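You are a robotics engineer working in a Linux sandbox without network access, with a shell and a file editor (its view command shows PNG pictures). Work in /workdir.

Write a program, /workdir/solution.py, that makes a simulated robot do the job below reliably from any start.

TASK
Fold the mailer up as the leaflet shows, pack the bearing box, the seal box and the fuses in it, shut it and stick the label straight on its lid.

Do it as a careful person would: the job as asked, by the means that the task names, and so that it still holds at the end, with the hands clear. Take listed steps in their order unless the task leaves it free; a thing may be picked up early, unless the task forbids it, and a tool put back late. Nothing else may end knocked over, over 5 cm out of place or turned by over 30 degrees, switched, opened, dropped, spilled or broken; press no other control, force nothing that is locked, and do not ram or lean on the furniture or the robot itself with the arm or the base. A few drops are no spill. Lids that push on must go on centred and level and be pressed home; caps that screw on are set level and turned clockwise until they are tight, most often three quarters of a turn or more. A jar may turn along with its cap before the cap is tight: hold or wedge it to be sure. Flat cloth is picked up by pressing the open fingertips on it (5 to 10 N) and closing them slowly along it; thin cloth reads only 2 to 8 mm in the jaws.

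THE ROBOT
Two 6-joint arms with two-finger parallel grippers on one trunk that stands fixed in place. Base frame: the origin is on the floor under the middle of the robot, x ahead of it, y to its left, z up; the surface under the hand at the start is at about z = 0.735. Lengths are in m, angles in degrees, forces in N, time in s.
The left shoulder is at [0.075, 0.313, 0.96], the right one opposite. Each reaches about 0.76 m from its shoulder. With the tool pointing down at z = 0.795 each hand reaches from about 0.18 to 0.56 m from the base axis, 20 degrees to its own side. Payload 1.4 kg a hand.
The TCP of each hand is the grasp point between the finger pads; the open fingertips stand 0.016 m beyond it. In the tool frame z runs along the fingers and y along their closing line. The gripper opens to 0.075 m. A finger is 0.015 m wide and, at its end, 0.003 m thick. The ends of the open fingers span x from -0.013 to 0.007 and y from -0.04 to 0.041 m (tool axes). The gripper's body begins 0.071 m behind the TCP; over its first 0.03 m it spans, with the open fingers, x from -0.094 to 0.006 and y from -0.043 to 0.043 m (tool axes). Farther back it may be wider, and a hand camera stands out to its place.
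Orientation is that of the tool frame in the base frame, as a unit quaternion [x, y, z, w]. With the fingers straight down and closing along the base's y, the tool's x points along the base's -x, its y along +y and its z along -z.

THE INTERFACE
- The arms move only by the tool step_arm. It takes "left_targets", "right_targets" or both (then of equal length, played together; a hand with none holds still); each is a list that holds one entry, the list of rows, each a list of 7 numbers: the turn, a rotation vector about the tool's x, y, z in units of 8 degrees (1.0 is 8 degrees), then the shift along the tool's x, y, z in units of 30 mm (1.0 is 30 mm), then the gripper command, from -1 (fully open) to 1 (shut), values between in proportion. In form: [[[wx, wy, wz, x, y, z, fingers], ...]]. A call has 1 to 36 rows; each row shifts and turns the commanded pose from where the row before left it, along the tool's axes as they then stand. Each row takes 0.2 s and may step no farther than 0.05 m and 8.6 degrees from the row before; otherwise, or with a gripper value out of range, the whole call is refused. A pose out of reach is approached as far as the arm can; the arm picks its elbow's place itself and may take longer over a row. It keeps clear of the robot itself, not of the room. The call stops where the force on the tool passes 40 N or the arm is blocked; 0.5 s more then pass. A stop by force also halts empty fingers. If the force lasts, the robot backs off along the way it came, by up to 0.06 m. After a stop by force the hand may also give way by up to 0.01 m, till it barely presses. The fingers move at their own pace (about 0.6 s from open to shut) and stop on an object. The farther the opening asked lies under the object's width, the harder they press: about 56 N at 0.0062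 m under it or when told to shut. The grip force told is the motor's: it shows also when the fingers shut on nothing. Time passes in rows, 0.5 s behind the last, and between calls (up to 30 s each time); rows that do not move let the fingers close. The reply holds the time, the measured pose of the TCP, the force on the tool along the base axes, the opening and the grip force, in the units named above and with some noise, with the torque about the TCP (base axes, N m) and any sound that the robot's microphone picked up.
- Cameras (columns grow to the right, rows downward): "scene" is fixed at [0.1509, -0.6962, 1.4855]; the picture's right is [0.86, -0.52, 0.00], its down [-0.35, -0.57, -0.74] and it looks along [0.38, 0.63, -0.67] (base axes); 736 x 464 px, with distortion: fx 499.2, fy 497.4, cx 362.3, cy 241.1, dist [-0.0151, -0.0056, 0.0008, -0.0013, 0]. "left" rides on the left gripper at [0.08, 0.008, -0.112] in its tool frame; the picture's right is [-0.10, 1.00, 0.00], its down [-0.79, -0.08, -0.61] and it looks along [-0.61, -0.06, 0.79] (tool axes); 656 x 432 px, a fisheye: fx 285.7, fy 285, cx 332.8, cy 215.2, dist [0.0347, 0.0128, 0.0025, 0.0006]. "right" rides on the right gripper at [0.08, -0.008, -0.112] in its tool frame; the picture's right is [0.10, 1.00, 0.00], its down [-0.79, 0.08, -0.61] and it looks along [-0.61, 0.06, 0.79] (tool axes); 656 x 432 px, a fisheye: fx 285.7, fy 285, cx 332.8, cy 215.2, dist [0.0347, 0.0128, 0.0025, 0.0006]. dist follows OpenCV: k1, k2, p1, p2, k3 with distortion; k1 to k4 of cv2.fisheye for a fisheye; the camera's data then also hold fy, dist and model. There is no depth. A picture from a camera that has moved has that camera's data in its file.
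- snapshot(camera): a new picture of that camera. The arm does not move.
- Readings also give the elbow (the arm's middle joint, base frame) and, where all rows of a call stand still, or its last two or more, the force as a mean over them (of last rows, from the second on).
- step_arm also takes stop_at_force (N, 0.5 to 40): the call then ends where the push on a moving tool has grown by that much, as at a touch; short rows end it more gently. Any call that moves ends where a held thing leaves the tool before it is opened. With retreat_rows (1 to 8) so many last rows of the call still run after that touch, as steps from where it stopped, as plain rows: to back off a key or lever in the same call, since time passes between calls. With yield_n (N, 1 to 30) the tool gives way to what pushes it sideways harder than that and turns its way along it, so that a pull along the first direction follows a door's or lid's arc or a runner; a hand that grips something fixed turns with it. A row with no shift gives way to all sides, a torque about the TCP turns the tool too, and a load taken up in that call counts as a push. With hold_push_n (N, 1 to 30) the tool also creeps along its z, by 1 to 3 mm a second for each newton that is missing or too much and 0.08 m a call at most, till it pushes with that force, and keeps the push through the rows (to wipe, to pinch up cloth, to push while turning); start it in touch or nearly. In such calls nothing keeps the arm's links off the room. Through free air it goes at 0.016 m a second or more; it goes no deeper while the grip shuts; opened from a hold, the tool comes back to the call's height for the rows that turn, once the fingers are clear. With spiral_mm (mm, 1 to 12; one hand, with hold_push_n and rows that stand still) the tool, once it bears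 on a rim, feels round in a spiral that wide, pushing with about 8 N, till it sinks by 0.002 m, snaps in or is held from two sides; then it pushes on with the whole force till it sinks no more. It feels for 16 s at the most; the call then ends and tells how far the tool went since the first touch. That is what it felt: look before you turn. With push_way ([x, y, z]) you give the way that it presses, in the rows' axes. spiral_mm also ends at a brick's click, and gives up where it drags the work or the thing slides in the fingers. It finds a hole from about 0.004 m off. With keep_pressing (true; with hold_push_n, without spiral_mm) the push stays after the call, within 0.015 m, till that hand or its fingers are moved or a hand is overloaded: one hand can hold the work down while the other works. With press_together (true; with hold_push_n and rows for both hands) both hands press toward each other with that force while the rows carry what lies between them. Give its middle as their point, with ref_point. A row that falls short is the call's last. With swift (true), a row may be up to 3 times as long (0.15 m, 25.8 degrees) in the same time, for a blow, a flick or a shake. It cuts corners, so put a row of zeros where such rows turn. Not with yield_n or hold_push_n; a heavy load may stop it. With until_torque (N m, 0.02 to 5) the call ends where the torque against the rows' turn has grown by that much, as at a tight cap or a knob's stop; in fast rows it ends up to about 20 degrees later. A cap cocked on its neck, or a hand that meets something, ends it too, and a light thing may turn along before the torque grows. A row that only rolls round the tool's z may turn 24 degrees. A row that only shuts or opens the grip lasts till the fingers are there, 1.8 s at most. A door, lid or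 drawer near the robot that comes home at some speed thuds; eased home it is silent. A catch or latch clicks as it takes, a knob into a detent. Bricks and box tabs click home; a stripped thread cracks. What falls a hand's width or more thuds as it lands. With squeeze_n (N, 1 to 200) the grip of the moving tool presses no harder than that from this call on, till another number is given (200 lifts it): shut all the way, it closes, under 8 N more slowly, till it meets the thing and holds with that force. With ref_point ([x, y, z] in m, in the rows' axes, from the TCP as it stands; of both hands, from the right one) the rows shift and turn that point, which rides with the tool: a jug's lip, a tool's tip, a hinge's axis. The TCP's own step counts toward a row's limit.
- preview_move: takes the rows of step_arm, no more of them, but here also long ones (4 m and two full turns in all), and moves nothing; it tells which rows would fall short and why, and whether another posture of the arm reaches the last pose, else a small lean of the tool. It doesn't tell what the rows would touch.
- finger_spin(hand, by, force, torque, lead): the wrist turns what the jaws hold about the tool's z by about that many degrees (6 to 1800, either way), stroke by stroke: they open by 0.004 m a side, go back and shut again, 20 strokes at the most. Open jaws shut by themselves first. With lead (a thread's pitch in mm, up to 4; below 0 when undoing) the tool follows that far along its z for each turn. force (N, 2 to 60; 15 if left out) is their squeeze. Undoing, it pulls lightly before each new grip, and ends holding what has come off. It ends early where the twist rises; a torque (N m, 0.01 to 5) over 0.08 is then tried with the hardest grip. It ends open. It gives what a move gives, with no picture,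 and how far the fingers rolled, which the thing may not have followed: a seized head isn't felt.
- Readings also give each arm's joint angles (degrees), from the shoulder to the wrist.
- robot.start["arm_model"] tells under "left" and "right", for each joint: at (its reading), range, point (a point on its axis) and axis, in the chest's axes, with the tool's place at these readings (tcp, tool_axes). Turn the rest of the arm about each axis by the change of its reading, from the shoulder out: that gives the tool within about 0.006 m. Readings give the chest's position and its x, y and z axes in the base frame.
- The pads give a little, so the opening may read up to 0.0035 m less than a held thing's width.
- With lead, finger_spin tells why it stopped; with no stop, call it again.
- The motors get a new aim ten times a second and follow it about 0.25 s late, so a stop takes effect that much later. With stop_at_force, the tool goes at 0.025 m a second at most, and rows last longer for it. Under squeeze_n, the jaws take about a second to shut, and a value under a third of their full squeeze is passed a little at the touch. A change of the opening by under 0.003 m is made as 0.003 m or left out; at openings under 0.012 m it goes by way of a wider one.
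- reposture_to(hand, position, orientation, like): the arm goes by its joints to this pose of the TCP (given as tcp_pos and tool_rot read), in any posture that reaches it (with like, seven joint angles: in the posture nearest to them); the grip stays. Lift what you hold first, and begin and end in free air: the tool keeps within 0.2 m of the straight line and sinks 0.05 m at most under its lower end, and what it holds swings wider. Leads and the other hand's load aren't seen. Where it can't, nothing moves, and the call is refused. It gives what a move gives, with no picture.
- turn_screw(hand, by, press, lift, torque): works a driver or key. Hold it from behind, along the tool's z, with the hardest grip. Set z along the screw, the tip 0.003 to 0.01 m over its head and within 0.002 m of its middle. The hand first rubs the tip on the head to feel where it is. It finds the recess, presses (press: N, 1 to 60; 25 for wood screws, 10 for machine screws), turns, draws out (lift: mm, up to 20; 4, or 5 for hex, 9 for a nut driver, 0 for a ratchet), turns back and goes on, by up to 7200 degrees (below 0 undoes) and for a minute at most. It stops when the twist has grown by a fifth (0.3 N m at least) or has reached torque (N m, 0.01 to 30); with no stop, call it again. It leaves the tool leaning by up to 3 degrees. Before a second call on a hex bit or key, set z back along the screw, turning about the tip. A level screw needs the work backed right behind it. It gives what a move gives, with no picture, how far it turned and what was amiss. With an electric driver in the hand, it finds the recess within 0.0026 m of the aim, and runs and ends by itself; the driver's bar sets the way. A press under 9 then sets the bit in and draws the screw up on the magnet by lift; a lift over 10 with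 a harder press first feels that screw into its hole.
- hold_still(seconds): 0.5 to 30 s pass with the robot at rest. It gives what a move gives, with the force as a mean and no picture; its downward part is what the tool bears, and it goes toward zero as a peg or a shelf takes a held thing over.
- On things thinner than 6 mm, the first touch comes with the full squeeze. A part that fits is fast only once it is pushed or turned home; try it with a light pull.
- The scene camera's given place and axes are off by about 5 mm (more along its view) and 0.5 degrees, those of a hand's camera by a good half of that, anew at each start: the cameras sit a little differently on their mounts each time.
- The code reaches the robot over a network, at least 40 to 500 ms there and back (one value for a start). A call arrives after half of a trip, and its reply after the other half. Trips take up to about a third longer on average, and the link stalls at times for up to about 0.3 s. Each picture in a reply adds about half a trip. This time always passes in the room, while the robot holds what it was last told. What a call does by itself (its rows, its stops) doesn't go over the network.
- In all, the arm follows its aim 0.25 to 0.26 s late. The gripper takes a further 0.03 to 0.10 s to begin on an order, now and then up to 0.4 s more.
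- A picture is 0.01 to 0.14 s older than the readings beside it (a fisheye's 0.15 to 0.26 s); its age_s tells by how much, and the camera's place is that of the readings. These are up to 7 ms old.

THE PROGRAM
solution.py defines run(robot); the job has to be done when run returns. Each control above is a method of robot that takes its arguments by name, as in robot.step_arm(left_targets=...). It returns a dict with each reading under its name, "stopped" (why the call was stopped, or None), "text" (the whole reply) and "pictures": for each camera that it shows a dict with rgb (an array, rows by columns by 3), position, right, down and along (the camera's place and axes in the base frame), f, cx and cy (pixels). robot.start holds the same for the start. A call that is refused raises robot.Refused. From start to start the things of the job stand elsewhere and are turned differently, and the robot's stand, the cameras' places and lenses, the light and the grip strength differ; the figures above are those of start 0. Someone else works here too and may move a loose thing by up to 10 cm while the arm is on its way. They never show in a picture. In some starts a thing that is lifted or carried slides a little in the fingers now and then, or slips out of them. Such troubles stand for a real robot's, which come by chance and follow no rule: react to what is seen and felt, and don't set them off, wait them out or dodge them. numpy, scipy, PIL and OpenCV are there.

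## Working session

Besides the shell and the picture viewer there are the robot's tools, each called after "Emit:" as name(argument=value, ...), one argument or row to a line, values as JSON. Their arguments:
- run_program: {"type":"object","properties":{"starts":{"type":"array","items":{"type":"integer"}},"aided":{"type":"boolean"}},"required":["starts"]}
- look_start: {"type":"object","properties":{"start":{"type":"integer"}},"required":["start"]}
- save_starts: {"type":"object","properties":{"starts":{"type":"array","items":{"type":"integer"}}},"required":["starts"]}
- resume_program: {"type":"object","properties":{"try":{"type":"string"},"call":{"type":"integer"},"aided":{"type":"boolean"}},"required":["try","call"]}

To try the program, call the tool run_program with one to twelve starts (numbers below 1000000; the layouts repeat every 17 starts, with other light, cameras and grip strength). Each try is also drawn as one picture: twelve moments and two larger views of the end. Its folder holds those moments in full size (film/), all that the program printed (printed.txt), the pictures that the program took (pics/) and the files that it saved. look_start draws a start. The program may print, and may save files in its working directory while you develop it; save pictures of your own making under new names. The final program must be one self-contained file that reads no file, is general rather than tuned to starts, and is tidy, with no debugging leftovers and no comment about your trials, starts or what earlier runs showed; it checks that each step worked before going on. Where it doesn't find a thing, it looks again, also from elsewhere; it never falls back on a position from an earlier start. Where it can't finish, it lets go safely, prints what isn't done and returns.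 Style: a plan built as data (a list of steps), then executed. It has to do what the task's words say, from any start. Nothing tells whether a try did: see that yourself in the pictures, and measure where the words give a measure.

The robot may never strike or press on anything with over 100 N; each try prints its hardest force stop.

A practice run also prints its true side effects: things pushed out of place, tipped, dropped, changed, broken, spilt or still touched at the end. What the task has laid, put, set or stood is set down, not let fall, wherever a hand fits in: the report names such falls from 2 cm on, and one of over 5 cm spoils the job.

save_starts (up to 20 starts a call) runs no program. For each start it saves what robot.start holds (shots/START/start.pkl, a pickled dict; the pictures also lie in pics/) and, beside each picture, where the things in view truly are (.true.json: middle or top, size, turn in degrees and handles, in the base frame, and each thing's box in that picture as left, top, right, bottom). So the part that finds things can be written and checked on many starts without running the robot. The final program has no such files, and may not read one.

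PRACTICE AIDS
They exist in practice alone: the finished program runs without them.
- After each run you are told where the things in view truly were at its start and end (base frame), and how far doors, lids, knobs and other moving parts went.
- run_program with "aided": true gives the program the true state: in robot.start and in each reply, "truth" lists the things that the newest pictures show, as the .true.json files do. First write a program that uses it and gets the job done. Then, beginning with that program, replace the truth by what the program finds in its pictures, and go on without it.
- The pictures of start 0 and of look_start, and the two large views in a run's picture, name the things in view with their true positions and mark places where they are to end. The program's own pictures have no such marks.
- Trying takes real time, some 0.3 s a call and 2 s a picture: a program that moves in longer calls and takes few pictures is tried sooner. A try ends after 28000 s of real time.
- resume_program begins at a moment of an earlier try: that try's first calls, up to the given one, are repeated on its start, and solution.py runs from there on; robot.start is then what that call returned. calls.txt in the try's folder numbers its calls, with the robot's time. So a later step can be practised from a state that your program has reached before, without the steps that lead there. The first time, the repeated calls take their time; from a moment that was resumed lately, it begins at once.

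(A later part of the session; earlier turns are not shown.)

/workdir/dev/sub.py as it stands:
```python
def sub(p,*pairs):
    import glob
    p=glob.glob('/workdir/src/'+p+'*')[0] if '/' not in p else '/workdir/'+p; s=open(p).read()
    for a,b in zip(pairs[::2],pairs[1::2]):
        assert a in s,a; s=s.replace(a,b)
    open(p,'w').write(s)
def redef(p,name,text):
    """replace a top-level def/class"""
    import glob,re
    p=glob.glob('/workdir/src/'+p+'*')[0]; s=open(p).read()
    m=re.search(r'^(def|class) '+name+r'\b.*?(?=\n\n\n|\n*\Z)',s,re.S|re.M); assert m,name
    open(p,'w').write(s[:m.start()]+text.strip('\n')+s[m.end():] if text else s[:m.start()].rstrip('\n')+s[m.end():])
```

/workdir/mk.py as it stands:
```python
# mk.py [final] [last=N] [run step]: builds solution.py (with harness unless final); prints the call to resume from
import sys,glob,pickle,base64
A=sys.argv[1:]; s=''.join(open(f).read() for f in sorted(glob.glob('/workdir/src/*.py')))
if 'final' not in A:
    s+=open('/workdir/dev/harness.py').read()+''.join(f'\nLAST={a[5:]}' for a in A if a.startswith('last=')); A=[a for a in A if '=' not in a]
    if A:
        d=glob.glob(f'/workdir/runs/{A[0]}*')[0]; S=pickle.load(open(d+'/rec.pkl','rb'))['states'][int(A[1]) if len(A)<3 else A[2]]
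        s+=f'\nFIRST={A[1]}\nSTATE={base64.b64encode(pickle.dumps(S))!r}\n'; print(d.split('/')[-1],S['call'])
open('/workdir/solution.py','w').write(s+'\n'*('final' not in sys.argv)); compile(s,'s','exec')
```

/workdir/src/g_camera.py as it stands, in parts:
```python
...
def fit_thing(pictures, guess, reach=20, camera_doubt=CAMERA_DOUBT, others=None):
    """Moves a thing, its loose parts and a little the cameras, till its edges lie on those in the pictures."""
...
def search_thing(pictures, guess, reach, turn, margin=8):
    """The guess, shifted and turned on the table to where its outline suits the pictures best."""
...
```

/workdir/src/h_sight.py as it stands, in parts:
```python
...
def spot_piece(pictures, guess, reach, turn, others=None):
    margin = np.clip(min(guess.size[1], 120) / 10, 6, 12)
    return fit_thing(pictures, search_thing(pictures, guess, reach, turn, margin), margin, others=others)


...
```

View /workdir/tmp/m.png

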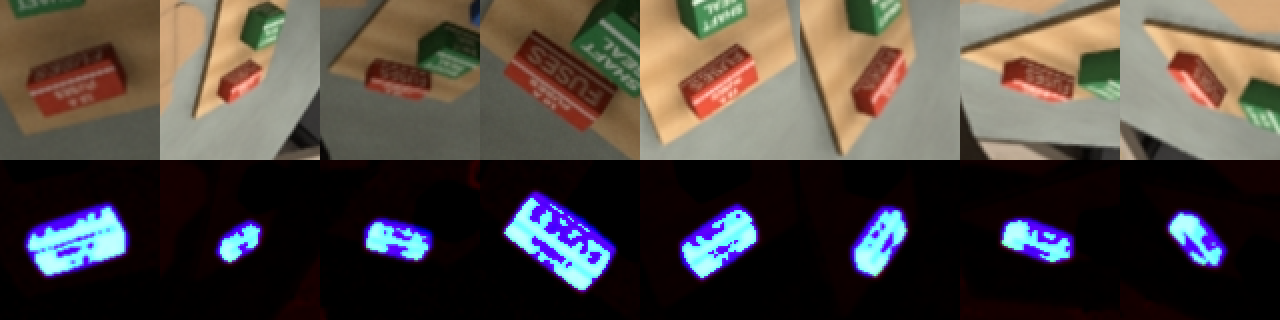

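```bash
cd /workdir && wc -l src/*.py && cat src/g_camera.py
```

```text
   118 src/a_geom.py
    96 src/b_arm.py
   116 src/c_mailer.py
   130 src/d_room.py
   187 src/e_motion.py
    82 src/f_bench.py
   263 src/g_camera.py
   276 src/h_sight.py
   609 src/i_card.py
   154 src/j_pack.py
    89 src/k_plan.py
  2120 total
# ---------------------------------------------------------------- pictures

def given_camera(data):
    R = Rotation.from_matrix(np.array([data["right"], data["down"], data["along"]]).T).as_matrix()
    return pose(R, 1000 * np.array(data["position"]))


class Picture:
    """A picture whose colours are told against the green of the table. What the balls hide is left out."""

    def __init__(self, data, camera, balls):
        self.camera, self.fisheye, self.lens = camera, data["model"] == "fisheye", np.array(data["dist"])
        self.focal, self.middle = np.array([data["f"], data["fy"]]), np.array([data["cx"], data["cy"]])
        self.colours = colours = cv2.GaussianBlur(data["rgb"].astype(np.float32), (0, 0), 0.8)
        red, green, blue = np.log(colours + 12).transpose(2, 0, 1)
        shades = np.array([np.log(colours.mean(2) + 12), 0.6 * (red - green) - 0.8 * (blue - green),
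                           -0.8 * (red - green) - 0.6 * (blue - green)])
        light, warmth, green = shades
        table = (light > 4.1) & (np.abs(warmth - 0.02) < 0.15) & (np.abs(green - 0.13) < 0.075)
        usual = np.median(shades[:, table], axis=1) if table.any() else np.float32([5, 0, 0.09])
        self.light, self.warmth, self.green = shades - usual[:, None, None]
        hidden = cv2.dilate(np.uint8(colours.max(2) < 9), np.ones((7, 7)))
        for x, y, z, radius in np.column_stack([carry(inverse(camera), balls[:, :3]), balls[:, 3]]):
            if z > radius:
                frame = axes([x, y, z], [1, 0, 0])
                rim = [x, y, z] + (radius + 2) * np.column_stack([cosd(RIM), sind(RIM)]) @ frame[:, :2].T
                cv2.fillPoly(hidden, [self.project(rim, np.eye(4)).clip(-4000, 4000).astype(np.int32)], 1)
        self.clear = np.float32(1 - hidden)

    def project(self, points, camera=None):
        x, y, z = np.moveaxis(carry(inverse(self.camera if camera is None else camera), points), -1, 0)
        k = self.lens
        if self.fisheye:
            r = np.hypot(x, y) + 1e-9
            angle = np.arctan2(r, z)
            scale = angle * np.polyval([*k[3::-1], 1], angle ** 2) / r
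            x, y = x * scale, y * scale
        else:
            x, y = (x / z.clip(1)).clip(-1.3, 1.3), (y / z.clip(1)).clip(-1.3, 1.3)
            r2 = x * x + y * y
            scale = np.polyval([k[4], k[1], k[0], 1], r2) + 2 * k[2] * y + 2 * k[3] * x
            x, y = x * scale + k[3] * r2, y * scale + k[2] * r2
        return np.stack([x, y], -1) * self.focal + self.middle

    def sample(self, image, points):
        return read_pixels(image, self.project(points))


RIM = np.arange(0, 360, 30)


def read_pixels(image, pixels):
    grid = np.float32(pixels).reshape(-1, pixels.shape[-2], 2)
    return cv2.remap(image, grid, None, cv2.INTER_LINEAR).reshape(pixels.shape[:-1])


def level_grid(frame, reach, cell, height=0):
    steps = np.arange(-reach, reach + 1) * cell
    return carry(frame, np.stack(np.meshgrid(steps, steps, height, indexing="ij"), -1)[:, :, 0])


def patches(picture, core):
    """The largest patches round a core of pixels, out to where their colour is half gone, with any print filled in."""
    def mean_colour(mask):
        total = cv2.blur(np.dstack([picture.colours, np.ones_like(mask)]) * mask[..., None], (13, 13))
        return total[..., :3] / (total[..., 3:] + 1e-6)

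    near = cv2.dilate(np.float32(core), np.ones((7, 7)))
    inside, outside = mean_colour(np.float32(core)), mean_colour(1 - near)
    mask = core | (near * ((picture.colours - (inside + outside) / 2) * (inside - outside)).sum(2) > 0)
    mask = cv2.morphologyEx(np.uint8(mask), cv2.MORPH_CLOSE, np.ones((9, 9)))
    paint = np.zeros(mask.shape, np.float32)
    for rim in sorted(cv2.findContours(mask, cv2.RETR_EXTERNAL, cv2.CHAIN_APPROX_SIMPLE)[0], key=cv2.contourArea)[-8:]:
        cv2.fillPoly(paint, [cv2.convexHull(rim)], 1)
    return cv2.GaussianBlur(paint, (0, 0), 0.8)


def brown(picture):
    return picture.warmth / 0.3 - 2 * (np.abs(picture.green + 0.04) - 0.15).clip(0)


def white(picture):
    paint = np.minimum(-picture.green / 0.07, 2 * np.exp(picture.light) - 1).clip(0, 1)
    return cv2.morphologyEx(np.minimum(paint, 1.2 - brown(picture)), cv2.MORPH_CLOSE, np.ones((5, 5)))


def slate(picture):
    return np.minimum(2 - 2 * np.exp(picture.light), 0.5 - picture.warmth / 0.1).clip(0, 1)


Kind = namedtuple("Kind", "size paint")
KINDS = {"bearing box": Kind((55, 55, 19), lambda picture: patches(picture, picture.warmth < -0.28)),
         "seal box": Kind((44, 44, 28), lambda picture: patches(picture, picture.green > 0.28)),
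         "fuses": Kind((62, 30, 22), lambda picture: patches(picture, picture.green < -0.33)),
         "board": Kind((150, 260, 9), brown),
         "feeder": Kind((112, 112, 75), slate),
         "label": Kind((80, 60, 0.2), white),
         "leaflet": Kind((3, 425, 310), white)}
ITEMS = ("bearing box", "seal box", "fuses")


@dataclass(eq=False)
class Piece(Thing):
    """A thing in the shape of a box that stands on its frame."""
    name: str
    size: tuple = None
    bloom = 0.6

    def __post_init__(self):
        self.size = self.size or KINDS[self.name].size

    def solids(self):
        return {self.name: block(self.frame, *self.size)}

    def paint(self, picture):
        return KINDS[self.name].paint(picture)


class Leaflet(Piece):
    """It leans away from the robot, and only its foot stands out against the table."""

    def solids(self):
        return {self.name: block(self.frame @ pose(rot_y(25)), *self.size)}

    def is_straight(self, points):
        return points[:, 2] < 70


# ---------------------------------------------------------------- fitting shapes to pictures

Edges = namedtuple("Edges", "points normals owners outline")
EDGE_STEP = 6.0
CAMERA_DOUBT = np.r_[np.radians([0.2] * 3), [1.0] * 3]
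LOOSE_CAMERA = np.r_[np.radians([5] * 3), [25.0] * 3]


class Fit(namedtuple("Fit", "thing count expected cameras certainty")):
    """A thing as found, with the count of points of its outline that showed and of those that should have."""

    @property
    def share(self):
        return self.count / max(self.expected, 1)


@lru_cache
def prism_edges(corners, height):
    """Points on the edges of a prism, each with the normals of the two faces that meet there."""
    corners = np.column_stack([corners, np.zeros(len(corners))])
    ends, up = np.roll(corners, -1, 0), np.array([0, 0, 1.0])
    sides, rows = unit(np.cross(ends - corners, up)), []
    for a, b, side, before in zip(corners, ends, sides, np.roll(sides, 1, 0)):
        for begin, end, face in ((a, b, -up), (a + height * up, b + height * up, up), (a, a + height * up, before)):
            count = int(np.linalg.norm(end - begin) / EDGE_STEP + 0.3)
            rows += [(begin + (end - begin) * (i + 0.5) / count, side, face) for i in range(count)]
    return np.array(rows).transpose(1, 0, 2)


def visible_edges(thing, eye, only=None, others=None):
    """The edges that show from the eye: the outline of the thing, and those between its differently lit parts."""
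    solids, rows = thing.solids(), []
    for owner, (name, (T, corners, height)) in enumerate(solids.items()):
        if only is None or name in only:
            points, one, two = prism_edges(tuple(corners), height)
            rays = points - carry(inverse(T), eye)
            a, b = (rays * one).sum(1, keepdims=True), (rays * two).sum(1, keepdims=True)
            shown = (a * b < 0)[:, 0] & thing.is_straight(points)
            normals = unit(np.abs(b) * one + np.abs(a) * two) @ T[:3, :3].T
            rows.append(np.column_stack([carry(T, points), normals, np.full(len(points), owner)])[shown])
    rows = np.vstack(rows)
    points, normals, owners = np.maximum(rows[:, :3], [-np.inf, -np.inf, TABLE + CARD / 2]), rows[:, 3:6], np.int_(rows[:, 6])
    solids = {**solids, **(others or {})}
    behind, depth = Obstacles(solids).hits(eye, unit(points + 2.6 * normals - eye))
    faces = np.array([solid.pose[:3, 2] for solid in solids.values()])
    outline = np.isinf(depth) | (behind >= len(solids) - len(others or {}))
    shown = (depth > np.linalg.norm(points - eye, axis=1) - 4) & (outline | (np.abs(faces @ faces.T)[owners, behind] < 0.85))
    return Edges(points[shown], normals[shown], owners[shown], outline[shown])


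def edge_offsets(picture, paint, camera, edges, reach):
    """How far outward of each edge the picture shows it (nan if not at all), pixels to a mm, and whether it is in view."""
    pixels = picture.project(edges.points, camera)
    outward = picture.project(edges.points + edges.normals, camera) - pixels
    scale = np.linalg.norm(outward, axis=1) + 1e-9
    radius = np.clip(reach * scale, 2.5, 45)[:, None]
    steps = np.arange(-int(radius.max()) - 5, int(radius.max()) + 5.1, 0.5)
    lines = pixels[:, None] + steps[:, None] * (outward / scale[:, None])[:, None]
    along = (outward / scale[:, None])[:, None, ::-1] * [1, -1]
    colour, light = (sum(read_pixels(image, lines + k * along) for k in (-1.5, 0, 1.5)) / 3 for image in (paint, picture.light))
    clear = read_pixels(picture.clear, lines) > 0.99
    profile = np.where(edges.outline[:, None], colour, 3 * light)
    slope, drop = -gaussian_filter1d(profile, 1.5, axis=1, order=1), profile[:, :-16] - profile[:, 16:]
    inner = (np.abs(slope[:, 8:-8]) > 0.045) & (colour[:, :-16] > 0.5) & (colour[:, 16:] > 0.5)
    slope = np.where(edges.outline[:, None], slope, np.abs(slope))
    before, here, after = slope[:, 7:-9], slope[:, 8:-8], slope[:, 9:-7]
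    likely = (np.where(edges.outline[:, None], (drop > 0.45) & (colour[:, :-16] > 0.55), inner) & (here > before) & (here >= after)
              & clear[:, :-16] & clear[:, 16:] & (np.abs(steps[8:-8]) <= radius))
    best = np.arange(len(pixels)), np.argmax(likely * here * (1 - 0.4 * np.abs(steps[8:-8]) / radius), axis=1)
    bend = np.where(likely[best], (before - 2 * here + after)[best], np.nan)
    middle = len(steps) // 2
    return ((steps[8:-8][best[1]] + 0.25 * (before - after)[best] / bend) / scale, scale,
            clear[:, middle - 10:middle + 11].all(1))


def fit_thing(pictures, guess, reach=20, camera_doubt=CAMERA_DOUBT, others=None):
    """Moves a thing, its loose parts and a little the cameras, till its edges lie on those in the pictures."""
    paints = [guess.paint(picture) for picture in pictures]
    doubts = np.concatenate([guess.doubts] + [np.append(camera_doubt, guess.bloom)] * len(pictures))
    own, change = len(guess.doubts), np.zeros(len(doubts))

    def state():
        return guess.changed(change[:own]), [p.camera @ nudge(by[:6]) for p, by in zip(pictures, change[own:].reshape(-1, 7))]

    for reach in [*np.geomspace(reach, 2.5, 3 + int(reach / 7)), 2.5]:
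        (thing, cameras), rows = state(), []
        for i, (picture, paint, camera) in enumerate(zip(pictures, paints, cameras)):
            edges = visible_edges(thing, camera[:3, 3], others=others)
            if len(edges.points):
                offsets, scale, in_view = edge_offsets(picture, paint, camera, edges, reach)
                normals, J = edges.normals @ camera[:3, :3], np.zeros((len(offsets), len(doubts)))
                J[:, :own] = thing.edge_motion(edges)
                J[:, own + 7 * i:own + 7 * i + 7] = np.column_stack(
                    [cross(normals, carry(inverse(camera), edges.points)), -normals, edges.outline / scale])
                noise = np.hypot(0.5 / scale, np.where(edges.outline, 0.4, 1.5))
                rows.append(np.column_stack([offsets, noise, edges.outline & in_view, J]))
        rows = np.vstack([np.zeros((0, 3 + len(doubts))), *rows])
        expected, rows = rows[:, 2].sum(), rows[np.isfinite(rows[:, 0])]
        (offsets, noise, counted), J, step = rows[:, :3].T, rows[:, 3:], np.zeros(len(doubts))
        for width in reach * np.array([1, 0.5, 0.25, 0.25]):
            weights = 1 / (noise ** 2 + (width / 3) ** 2) / (1 + ((offsets - J @ step) / np.maximum(width, 1.5 * noise)) ** 2) ** 2
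            certainty = J.T @ (J * weights[:, None])
            step = np.linalg.solve(certainty + np.diag(doubts ** -2), J.T @ (weights * offsets) - change / doubts ** 2)
        change += step
    count = (counted * (np.abs(offsets - J @ step) < 3 * noise)).sum()
    thing, cameras = state()
    return Fit(thing, count, expected, cameras, certainty)


def search_thing(pictures, guess, reach, turn, margin=8):
    """The guess, shifted and turned on the table to where its outline suits the pictures best."""
    cell, views = margin / 2, []
    for picture in pictures:
        edges = visible_edges(guess, picture.camera[:3, 3])
        points = [carry(inverse(guess.frame), edges.points + side * edges.normals)[edges.outline] for side in (-margin, margin)]
        views.append((picture, np.vstack(points), np.repeat([1, -1], edges.outline.sum())))
    radius = int(max(np.hypot(*points[:, :2].T).max() for _, points, _ in views) / cell) + 1
    turns, reach = np.linspace(-turn, turn, 1 + 2 * int(np.ceil(turn * radius / 150))), int(reach / cell)
    scores = np.zeros((len(turns), 2 * reach + 1, 2 * reach + 1))
    for picture, points, signs in views:
        paint = (guess.paint(picture).clip(0, 1) - 0.5) * picture.clear
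        eye = carry(inverse(guess.frame), picture.camera[:3, 3])
        levels = 30 * np.round(points[:, 2] / 30)
        points = points + (points - eye) * np.clip((levels - points[:, 2]) / (points[:, 2] - eye[2]), -0.15, 0.15)[:, None]
        for level in np.unique(levels):
            layer = picture.sample(paint, level_grid(guess.frame, reach + radius, cell, level))
            for score, angle in zip(scores, turns):
                cells = np.round(points[levels == level] @ rot_z(angle).T / cell).clip(-radius, radius).astype(int) + radius
                pattern = np.zeros((2 * radius + 1, 2 * radius + 1), np.float32)
                np.add.at(pattern, (cells[:, 0], cells[:, 1]), signs[levels == level])
                score += cv2.matchTemplate(layer, pattern, cv2.TM_CCORR)
    k, i, j = np.unravel_index(scores.argmax(), scores.shape)
    return guess.placed(guess.frame @ pose(rot_z(turns[k]), [(i - reach) * cell, (j - reach) * cell, 0]))
```

```bash
cd /workdir && cat src/h_sight.py && cat dev/surv.py && cat tmp/t10.py
```

```text
# ---------------------------------------------------------------- looking

Shot = namedtuple("Shot", "name data angles mount")
Sighting = namedtuple("Sighting", "shot picture place weights")
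SCENE_SPREAD = np.r_[np.radians([0.5] * 3), 5, 5, 10]
CAMERA_PLACE = np.array([80, 0, -128])
ARM_UNREST = np.r_[np.radians([0.06] * 3), [0.4] * 3]


def shoot(bench, name, reply=None):
    data, hands = (reply or bench.robot.snapshot(camera=name))["pictures"][name], bench.hands
    if name not in HANDS:
        return Shot(name, data, None, given_camera(data))
    return Shot(name, data, hands.link_angles(name), inverse(hands.read_pose(name)) @ given_camera(data))


def true_camera(bench, shot):
    if shot.name not in HANDS:
        return shot.mount @ nudge(bench.scene_errors)
    arm = bench.hands.arms[shot.name]
    return arm.true_pose(shot.angles) @ shot.mount @ nudge(arm.errors[6:12])


def develop(bench, shot):
    hands = bench.hands
    balls = [arm_balls(hands.arms[hand], hands.link_angles(hand), hands.opening(hand)) for hand in HANDS]
    return Picture(shot.data, true_camera(bench, shot), np.vstack(balls))


def sight_blank(bench, shot, guess, reach, turn):
    """Where the camera stood as seen from the flat blank, or None if the picture does not show the blank well."""
    picture = develop(bench, shot)
    blank = search_thing([picture], replace(guess, doubts=guess.doubts * 1e-4), reach, turn, margin=14)
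    fit = fit_thing([picture], blank, 40, LOOSE_CAMERA)
    if fit.share < 0.8 or fit.count < 90:
        return None
    spread = 2 * np.linalg.inv(fit.certainty[-7:, -7:])[:6, :6] + np.diag(ARM_UNREST ** 2)
    return Sighting(shot, picture, inverse(blank.frame) @ fit.cameras[0], np.linalg.cholesky(np.linalg.inv(spread)).T)


def on_table(T):
    return pose(rot_z(heading(T)), [T[0, 3], T[1, 3], TABLE])


def varied_views(bench, hand, target, count):
    """Poses in which a hand sees the target, with postures as unlike as can be, in an order that is short to drive."""
    arm, obstacles, other, views = bench.hands.arms[hand], Obstacles(bench.solids()), bench.balls(OTHER[hand]), []
    for _ in range(1500):
        R = tool(hand, *bench.chance.uniform([-70, -10, -25], [150, 50, 45]))
        sight = bench.chance.uniform(220, 400) * unit(bench.chance.normal([-0.3, 0, 0.95], [0.08, 0.25, 0]))
        T = pose(R, target - R @ (sight + CAMERA_PLACE))
        if len(views) < 50 and obstacles.gaps(hand_balls(T, 0)).min() > 30:
            q, miss = bench.posture(hand, T, margin=8)
            if miss < 1 and obstacles.arm_gaps(arm, q, 0).min() > 30 and ball_gap(arm_balls(arm, q, 0), other) > 60:
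                views.append((T, q))
    postures = np.array([bench.hands.angles[hand]] + [q for _, q in views])
    chosen, tour = set(spread_out(postures, count + 1)), [0]
    while len(tour) < len(chosen):
        tour.append(min(chosen - set(tour), key=lambda i: np.linalg.norm(postures[i] - postures[tour[-1]])))
    return [views[i - 1][0] for i in tour[1:]]


def tour_views(bench, hand, target, count):
    """Brings a hand to rest at one view after the other, leaving out any that it cannot get to."""
    for view in varied_views(bench, hand, target, count):
        with suppress(Trouble):
            bench.go(hand, Aim(view, 0))
            bench.hands.wait(0.5)
            yield view


def adjust_errors(bench, touches=()):
    """Finds the errors of the arms and cameras and the blank's place; gives how badly each sighting agrees."""
    mean, spread = np.r_[ERROR_MEAN, ERROR_MEAN, np.zeros(9)], np.r_[ERROR_SPREAD, ERROR_SPREAD, SCENE_SPREAD, 20, 100, 100]
    guess, (left, right) = bench.mailer, bench.hands.arms.values()

    def misses(shares):
        left.errors, right.errors, bench.scene_errors, moved = np.split(mean + shares * spread, [18, 36, 42])
        bench.mailer = guess.changed(moved)
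        return np.array([s.weights @ six_of(inverse(bench.mailer.frame @ s.place) @ true_camera(bench, s.shot))
                         for s in bench.sightings])

    def all_misses(shares):
        return np.r_[misses(shares).ravel(), [2 * (arm.true_pose(q)[2, 3] - height) for arm, q, height in touches], shares]

    return np.linalg.norm(misses(least_squares(all_misses, np.zeros(len(mean)), ftol=1e-3).x), axis=1)


def calibrate(bench):
    """Finds the flat blank and uses it as the target by which the errors of both arms are measured."""
    sightings = bench.sightings

    def sight(name):
        reach, turn = (110, 20) if sightings else (400, 180)
        sighting = sight_blank(bench, shoot(bench, name), bench.mailer, reach, turn)
        if sighting and not sightings:
            bench.mailer = Mailer(on_table(sighting.picture.camera @ inverse(sighting.place)))
        if sighting:
            sightings.append(sighting)

    rests = {hand: Aim(pose(tool(hand, out=15, back=5), carry(TABLE_MIDDLE, [-60, SIDE[hand] * 330, 230])), 0) for hand in HANDS}
    for hand in HANDS:
        bench.go(hand, rests[hand])
    for name in ("scene", *HANDS):
        sight(name)
    for hand in HANDS:
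        for _ in tour_views(bench, hand, carry(bench.mailer.frame, [50, 0, 0]), 8):
            sight(hand)
        bench.go(hand, rests[hand])
    while all(sum(s.shot.name == hand for s in sightings) >= 7 for hand in HANDS):
        misses = adjust_errors(bench)
        if misses.max() < 6:
            for sighting in sightings:
                sighting.picture.camera = true_camera(bench, sighting.shot)
            bench.pictures = [sighting.picture for sighting in sightings]
            return
        del sightings[misses.argmax()]
    raise Trouble("the pictures do not agree on where the blank lies")


def take_pictures(bench, *names):
    bench.pictures = [develop(bench, shoot(bench, name)) for name in names]
    return bench.pictures


def pictures_from_elsewhere(bench, hands, target):
    pictures = []
    for hand in hands:
        for _ in tour_views(bench, hand, target + [0, SIDE[hand] * 100 * (len(hands) - 1), 0], 4 // len(hands)):
            pictures += take_pictures(bench, hand)
        stand_by(bench, hand)
    return pictures + take_pictures(bench, "scene")


def nearer_hand(bench, thing):
    return "left" if thing.frame[1, 3] > bench.mailer.frame[1, 3] else "right"


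def spot_piece(pictures, guess, reach, turn, others=None):
    margin = np.clip(min(guess.size[1], 120) / 10, 6, 12)
    return fit_thing(pictures, search_thing(pictures, guess, reach, turn, margin), margin, others=others)


def find_piece(bench, guess, reach, turn, least=0.7):
    """Looks for a piece in the newest pictures and, failing that, from other places."""
    pictures = bench.pictures
    for hands in (None, HANDS, ["left"], ["right"]):
        if hands:
            aside = [0, sum(SIDE[hand] for hand in hands) * reach / 2, 0]
            pictures = pictures_from_elsewhere(bench, hands, guess.frame[:3, 3] + aside)
        fit = spot_piece(pictures, guess, reach, turn)
        if fit.share > least and fit.count > 35:
            bench.pieces[guess.name] = fit.thing
            return fit.thing
    raise Trouble(f"the {guess.name} is not to be found")


def find_label(bench):
    """The label's frame points from its free end to the feeder."""
    feeder = find_piece(bench, Piece(TABLE_MIDDLE, "feeder"), 560, 45, least=0.3)
    label = find_piece(bench, Piece(feeder.frame @ shift(0, 0, feeder.size[2]), "label"), 60, 90)
    if carry(inverse(label.frame), feeder.frame[:3, 3])[0] < 0:
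        bench.pieces["label"] = label.placed(label.frame @ pose(rot_z(180)))
    bench.label_lean = label_lean(bench)


def find_table_edge(pictures):
    grid = level_grid(TABLE_MIDDLE, 70, 5)[:70]
    seen = sum(picture.sample(picture.clear * (brown(picture) < 0.6), grid) for picture in pictures).sum(1)
    green = sum(picture.sample(picture.clear * (picture.green > -0.04) * (picture.light > -0.6) * (brown(picture) < 0.3), grid)
                for picture in pictures).sum(1)
    return grid[np.cumsum(green / (seen + 1) - 0.5).argmin(), 0, 0] + 3


def survey(bench):
    """Finds all the other things on the table."""
    pictures = bench.pictures
    items = [find_piece(bench, Piece(TABLE_MIDDLE @ shift(0, 0, 9), name), 560, 90) for name in ITEMS]
    find_piece(bench, Piece(on_table(items[1].frame), "board"), 130, 90, least=0.5)
    find_label(bench)
    find_piece(bench, Leaflet(TABLE_MIDDLE @ shift(320, 0, 0), "leaflet"), 260, 35, least=0.5)
    bench.table_edge, bench.unseen = find_table_edge(pictures), {}


def best_fold(pictures, mailer, crease):
    """The angle of a crease at which the edges of its panel show best."""
    paints = [mailer.paint(picture) for picture in pictures]

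    def support(angle):
        total = -0.02 * abs(angle - mailer.folds[crease])
        for picture, paint in zip(pictures, paints):
            edges = visible_edges(mailer.folded({crease: angle}), picture.camera[:3, 3],
                                  [name for name in PANELS if hangs_on(name, crease)])
            if len(edges.points):
                offsets, _, in_view = edge_offsets(picture, paint, picture.camera, edges, 3.5)
                total += in_view @ (np.isfinite(offsets) - np.where(edges.outline, 0.5, 0.4))
        return total

    return max(np.arange(-40.0 if "front ear" in crease else -20.0, 125, 4), key=support)


def see_mailer(pictures, mailer, creases):
    mailer = fit_thing(pictures, mailer).thing
    for crease in creases:
        mailer = mailer.folded({crease: best_fold(pictures, mailer, crease)}).doubting([crease], 4)
    return fit_thing(pictures, mailer, 12)


def stand_by(bench, hand):
    """Takes a hand to its side of the mailer, from where it sees the whole of it."""
    x, y = bench.mailer.frame[:2, 3]
    aim = Aim(pose(tool(hand, out=22, back=10), [np.clip(x - 25, 330, 380), y + SIDE[hand] * 265, TABLE + 175]), 0)
    for choice in (aim, aim.moved([20, 60 * SIDE[hand], 30])):
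        with suppress(Trouble):
            if max(apart(choice.pose, bench.hands.aims[hand].pose)) > 20:
                bench.go(hand, choice)
            return


def inspect(bench, creases=(), mishaps=()):
    """Stands back and finds the mailer. The creases named may be at any angle; the mishaps are other folds that it may have."""
    for hand in sorted(HANDS, key=lambda hand: -bench.hands.aims[hand].pose[2, 3]):
        stand_by(bench, hand)
    pictures = take_pictures(bench, "scene", *HANDS)
    guesses = [bench.mailer.folded({name: folds[name] for name in folds.keys() - bench.fixed}) for folds in ({}, *mishaps)]
    for attempt in range(3):
        fits = [see_mailer(pictures, guess, creases) for guess in guesses]
        if max(fit.share for fit in fits) < 0.8:
            fits += [see_mailer(pictures, search_thing(pictures, guess, 160, 45), creases) for guess in guesses]
        fit = max(fits, key=lambda fit: fit.share)
        if fit.share < 0.75:
            loose = [name for name in CREASES if name not in bench.fixed and "wall top" not in name]
            fit = max(fit, see_mailer(pictures, fit.thing, loose), key=lambda fit: fit.share)
        if fit.share > 0.7 - 0.1 * attempt and fit.count > 100:
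            bench.mailer = fit.thing
            return
        pictures = pictures_from_elsewhere(bench, HANDS, bench.mailer.frame[:3, 3])
    raise Trouble("the mailer cannot be made out")


def arrive(bench, hand, aim):
    """Takes a hand close to the mailer and makes sure from there that the mailer is still in its place."""
    bench.go(hand, aim)
    bench.glance(hand)


def see_closely(bench, hand, piece):
    fit = fit_thing(take_pictures(bench, hand), replace(piece, doubts=np.array([4.0, 5, 5])), 9, others=bench.mailer.solids())
    if fit.count < 0.55 * fit.expected or fit.count < 10:
        raise Trouble(f"the {piece.name} has moved")
    return fit.thing


def support_under(bench, frame):
    """The frame, set on whatever lies under it."""
    solids = bench.solids()
    under = Obstacles({name: solids[name] for name in ("table", "board", "base")})
    return shift(0, 0, 100 - under.hits(frame[:3, 3] + 100 * UP, -UP[None])[1][0]) @ frame


def find_item(bench, name):
    """Finds an item wherever it is and on whichever face it lies."""
    guess = bench.pieces.get(name, Piece(TABLE_MIDDLE @ shift(0, 150, 0), name))
    length, width, height = KINDS[name].size
    pictures, others = take_pictures(bench, "scene", *HANDS), bench.mailer.solids()
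    for hands in (None, [nearer_hand(bench, guess)], HANDS):
        if hands:
            pictures = pictures_from_elsewhere(bench, hands, guess.frame[:3, 3])
        for reach in (24, 480):
            frame = support_under(bench, search_thing(pictures, guess, reach, 90, 6).frame)
            fit = max((spot_piece(pictures, Piece(frame, name, size), 18, 90, others)
                       for size in {(length, width, height), (length, height, width), (width, height, length)}), key=lambda fit: fit.share)
            if fit.share > 0.65 and fit.count > 20:
                bench.pieces[name] = fit.thing
                return fit.thing
    raise Trouble(f"the {name} is not to be found")
# surv.py run: offline survey from the calibration pictures
import sys; A=sys.argv[1:]; sys.argv[1:]=[]
exec(open('/workdir/dev/looks.py').read())
for run in A:
    R=rec(run); S=R['states'].get(0,R['states']['end']); b=layout(int(run.split('start')[1])%17); tr=dict(b.pieces); b.pieces={}; b.scene_errors=S['rest']['scene_errors']
    for h in HANDS: b.hands.arms[h].errors=S['errors'][h]
    Q=[p for p in R['pics'] if p['call']<57]; D=[loadpic(p['file']) for p in Q]
    b.pictures=[Picture(d,true_camera(b,Shot(p['name'],d,p['angles'],p['mount'])),np.float64(p['balls'])) for d,p in zip(D,Q)]
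    def find_piece(bench,guess,reach,turn,least=0.7):
        f=spot_piece(bench.pictures,guess,reach,turn); print(short(guess.name),'%.2f/%d'%(f.share,f.count),np.round((inverse(tr[guess.name].frame)@f.thing.frame)[:2,3]),end='; '); bench.pieces[guess.name]=f.thing; return f.thing
    survey(b); print(b.table_edge)
    cv2.imwrite('/workdir/tmp/m.png',sheet(D[:3],b.pictures[:3],list(b.pieces.values()),0))
import sys; sys.argv[1:]=['072_start4']
exec(open('/workdir/dev/surv.py').read())
t=tr['fuses']; ims=[]
for d,p in list(zip(D,b.pictures)):
    c=p.project(carry(t.frame,[[0,0,11]]))[0]
    if read_pixels(p.clear,c[None])[0]>0.9 and len(ims)<8:
        g=lambda im:cv2.resize(cv2.getRectSubPix(im,(80,80),tuple(c)),(160,160),interpolation=cv2.INTER_NEAREST)
        ims.append(np.vstack([g(d['rgb'][:,:,::-1].copy()),g(np.uint8(np.dstack([t.paint(p).clip(0,1)*255,(p.green<-0.33)*255,(-p.green*300).clip(0,255)])))]))
cv2.imwrite('tmp/m.png',np.hstack(ims))
s=search_thing(b.pictures,Piece(TABLE_MIDDLE@shift(0,0,9),'fuses'),560,90,6); print(inverse(t.frame)@s.frame[:,3],heading(inverse(t.frame)@s.frame)); print(fit_thing(b.pictures,t,6)[1:3])
```

```bash
cd /workdir && export OMP_NUM_THREADS=1 OPENBLAS_NUM_THREADS=1 && python - <<'E'
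import sys; sys.path.insert(0,'dev')
from sub import *
redef('h_','spot_piece','''def spot_piece(pictures, guess, reach, turn, others=None):
    """Searches again round the first find, because the outline that shows depends on how the piece stands."""
    margin = np.clip(min(guess.size[1], 120) / 10, 6, 12)
    for reach, turn in ((reach, turn), (4 * margin, min(turn, 45)), (2 * margin, min(turn, 20))):
        guess = search_thing(pictures, guess, reach, turn, margin)
    return fit_thing(pictures, guess, margin, others=others)
''')
E
python mk.py >/dev/null; ls runs 2>/dev/null | tail -5; ls -d */ ; time python dev/surv.py 072_start4 072_start3 072_start8 072_start9
```

```text
073_start9
074_start9
075_start9
076_start8
077_start8
dev/
pics/
runs/
shots/
src/
start0/
tmp/
bb 0.98/505 [2. 1.]; sb 0.97/379 [2. 1.]; f 0.38/139 [14. 16.]; b 0.87/1381 [-1. -0.]; f 0.58/556 [ 2. -1.]; l 0.76/352 [-2.  1.]; l 0.99/851 [ 2. -2.]; 228.0
bb 0.85/292 [8. 1.]; sb 0.82/252 [8. 4.]; f 0.87/338 [9. 3.]; b 0.85/1193 [-8. -3.]; f 0.65/555 [-11.  -7.]; l 0.91/373 [-14.  -3.]; l 0.90/1122 [-10.  -8.]; 168.0
bb 0.96/273 [ 2. -1.]; sb 0.91/254 [3. 0.]; f 0.91/311 [ 3. -0.]; b 0.81/943 [-2. -0.]; f 0.54/559 [-7. -1.]; l 0.81/367 [-9.  1.]; l 0.95/1018 [-5. -8.]; 173.0
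bb 0.94/390 [-2.  2.]; sb 0.92/287 [-1.  1.]; f 0.88/240 [-1.  2.]; b 0.92/1194 [ 2. -1.]; f 0.62/695 [ 0. -2.]; l 0.77/374 [-7. -0.]; l 0.97/1055 [-3.  2.]; 173.0
real	0m42.969s
user	0m42.901s
sys	0m0.476s
```

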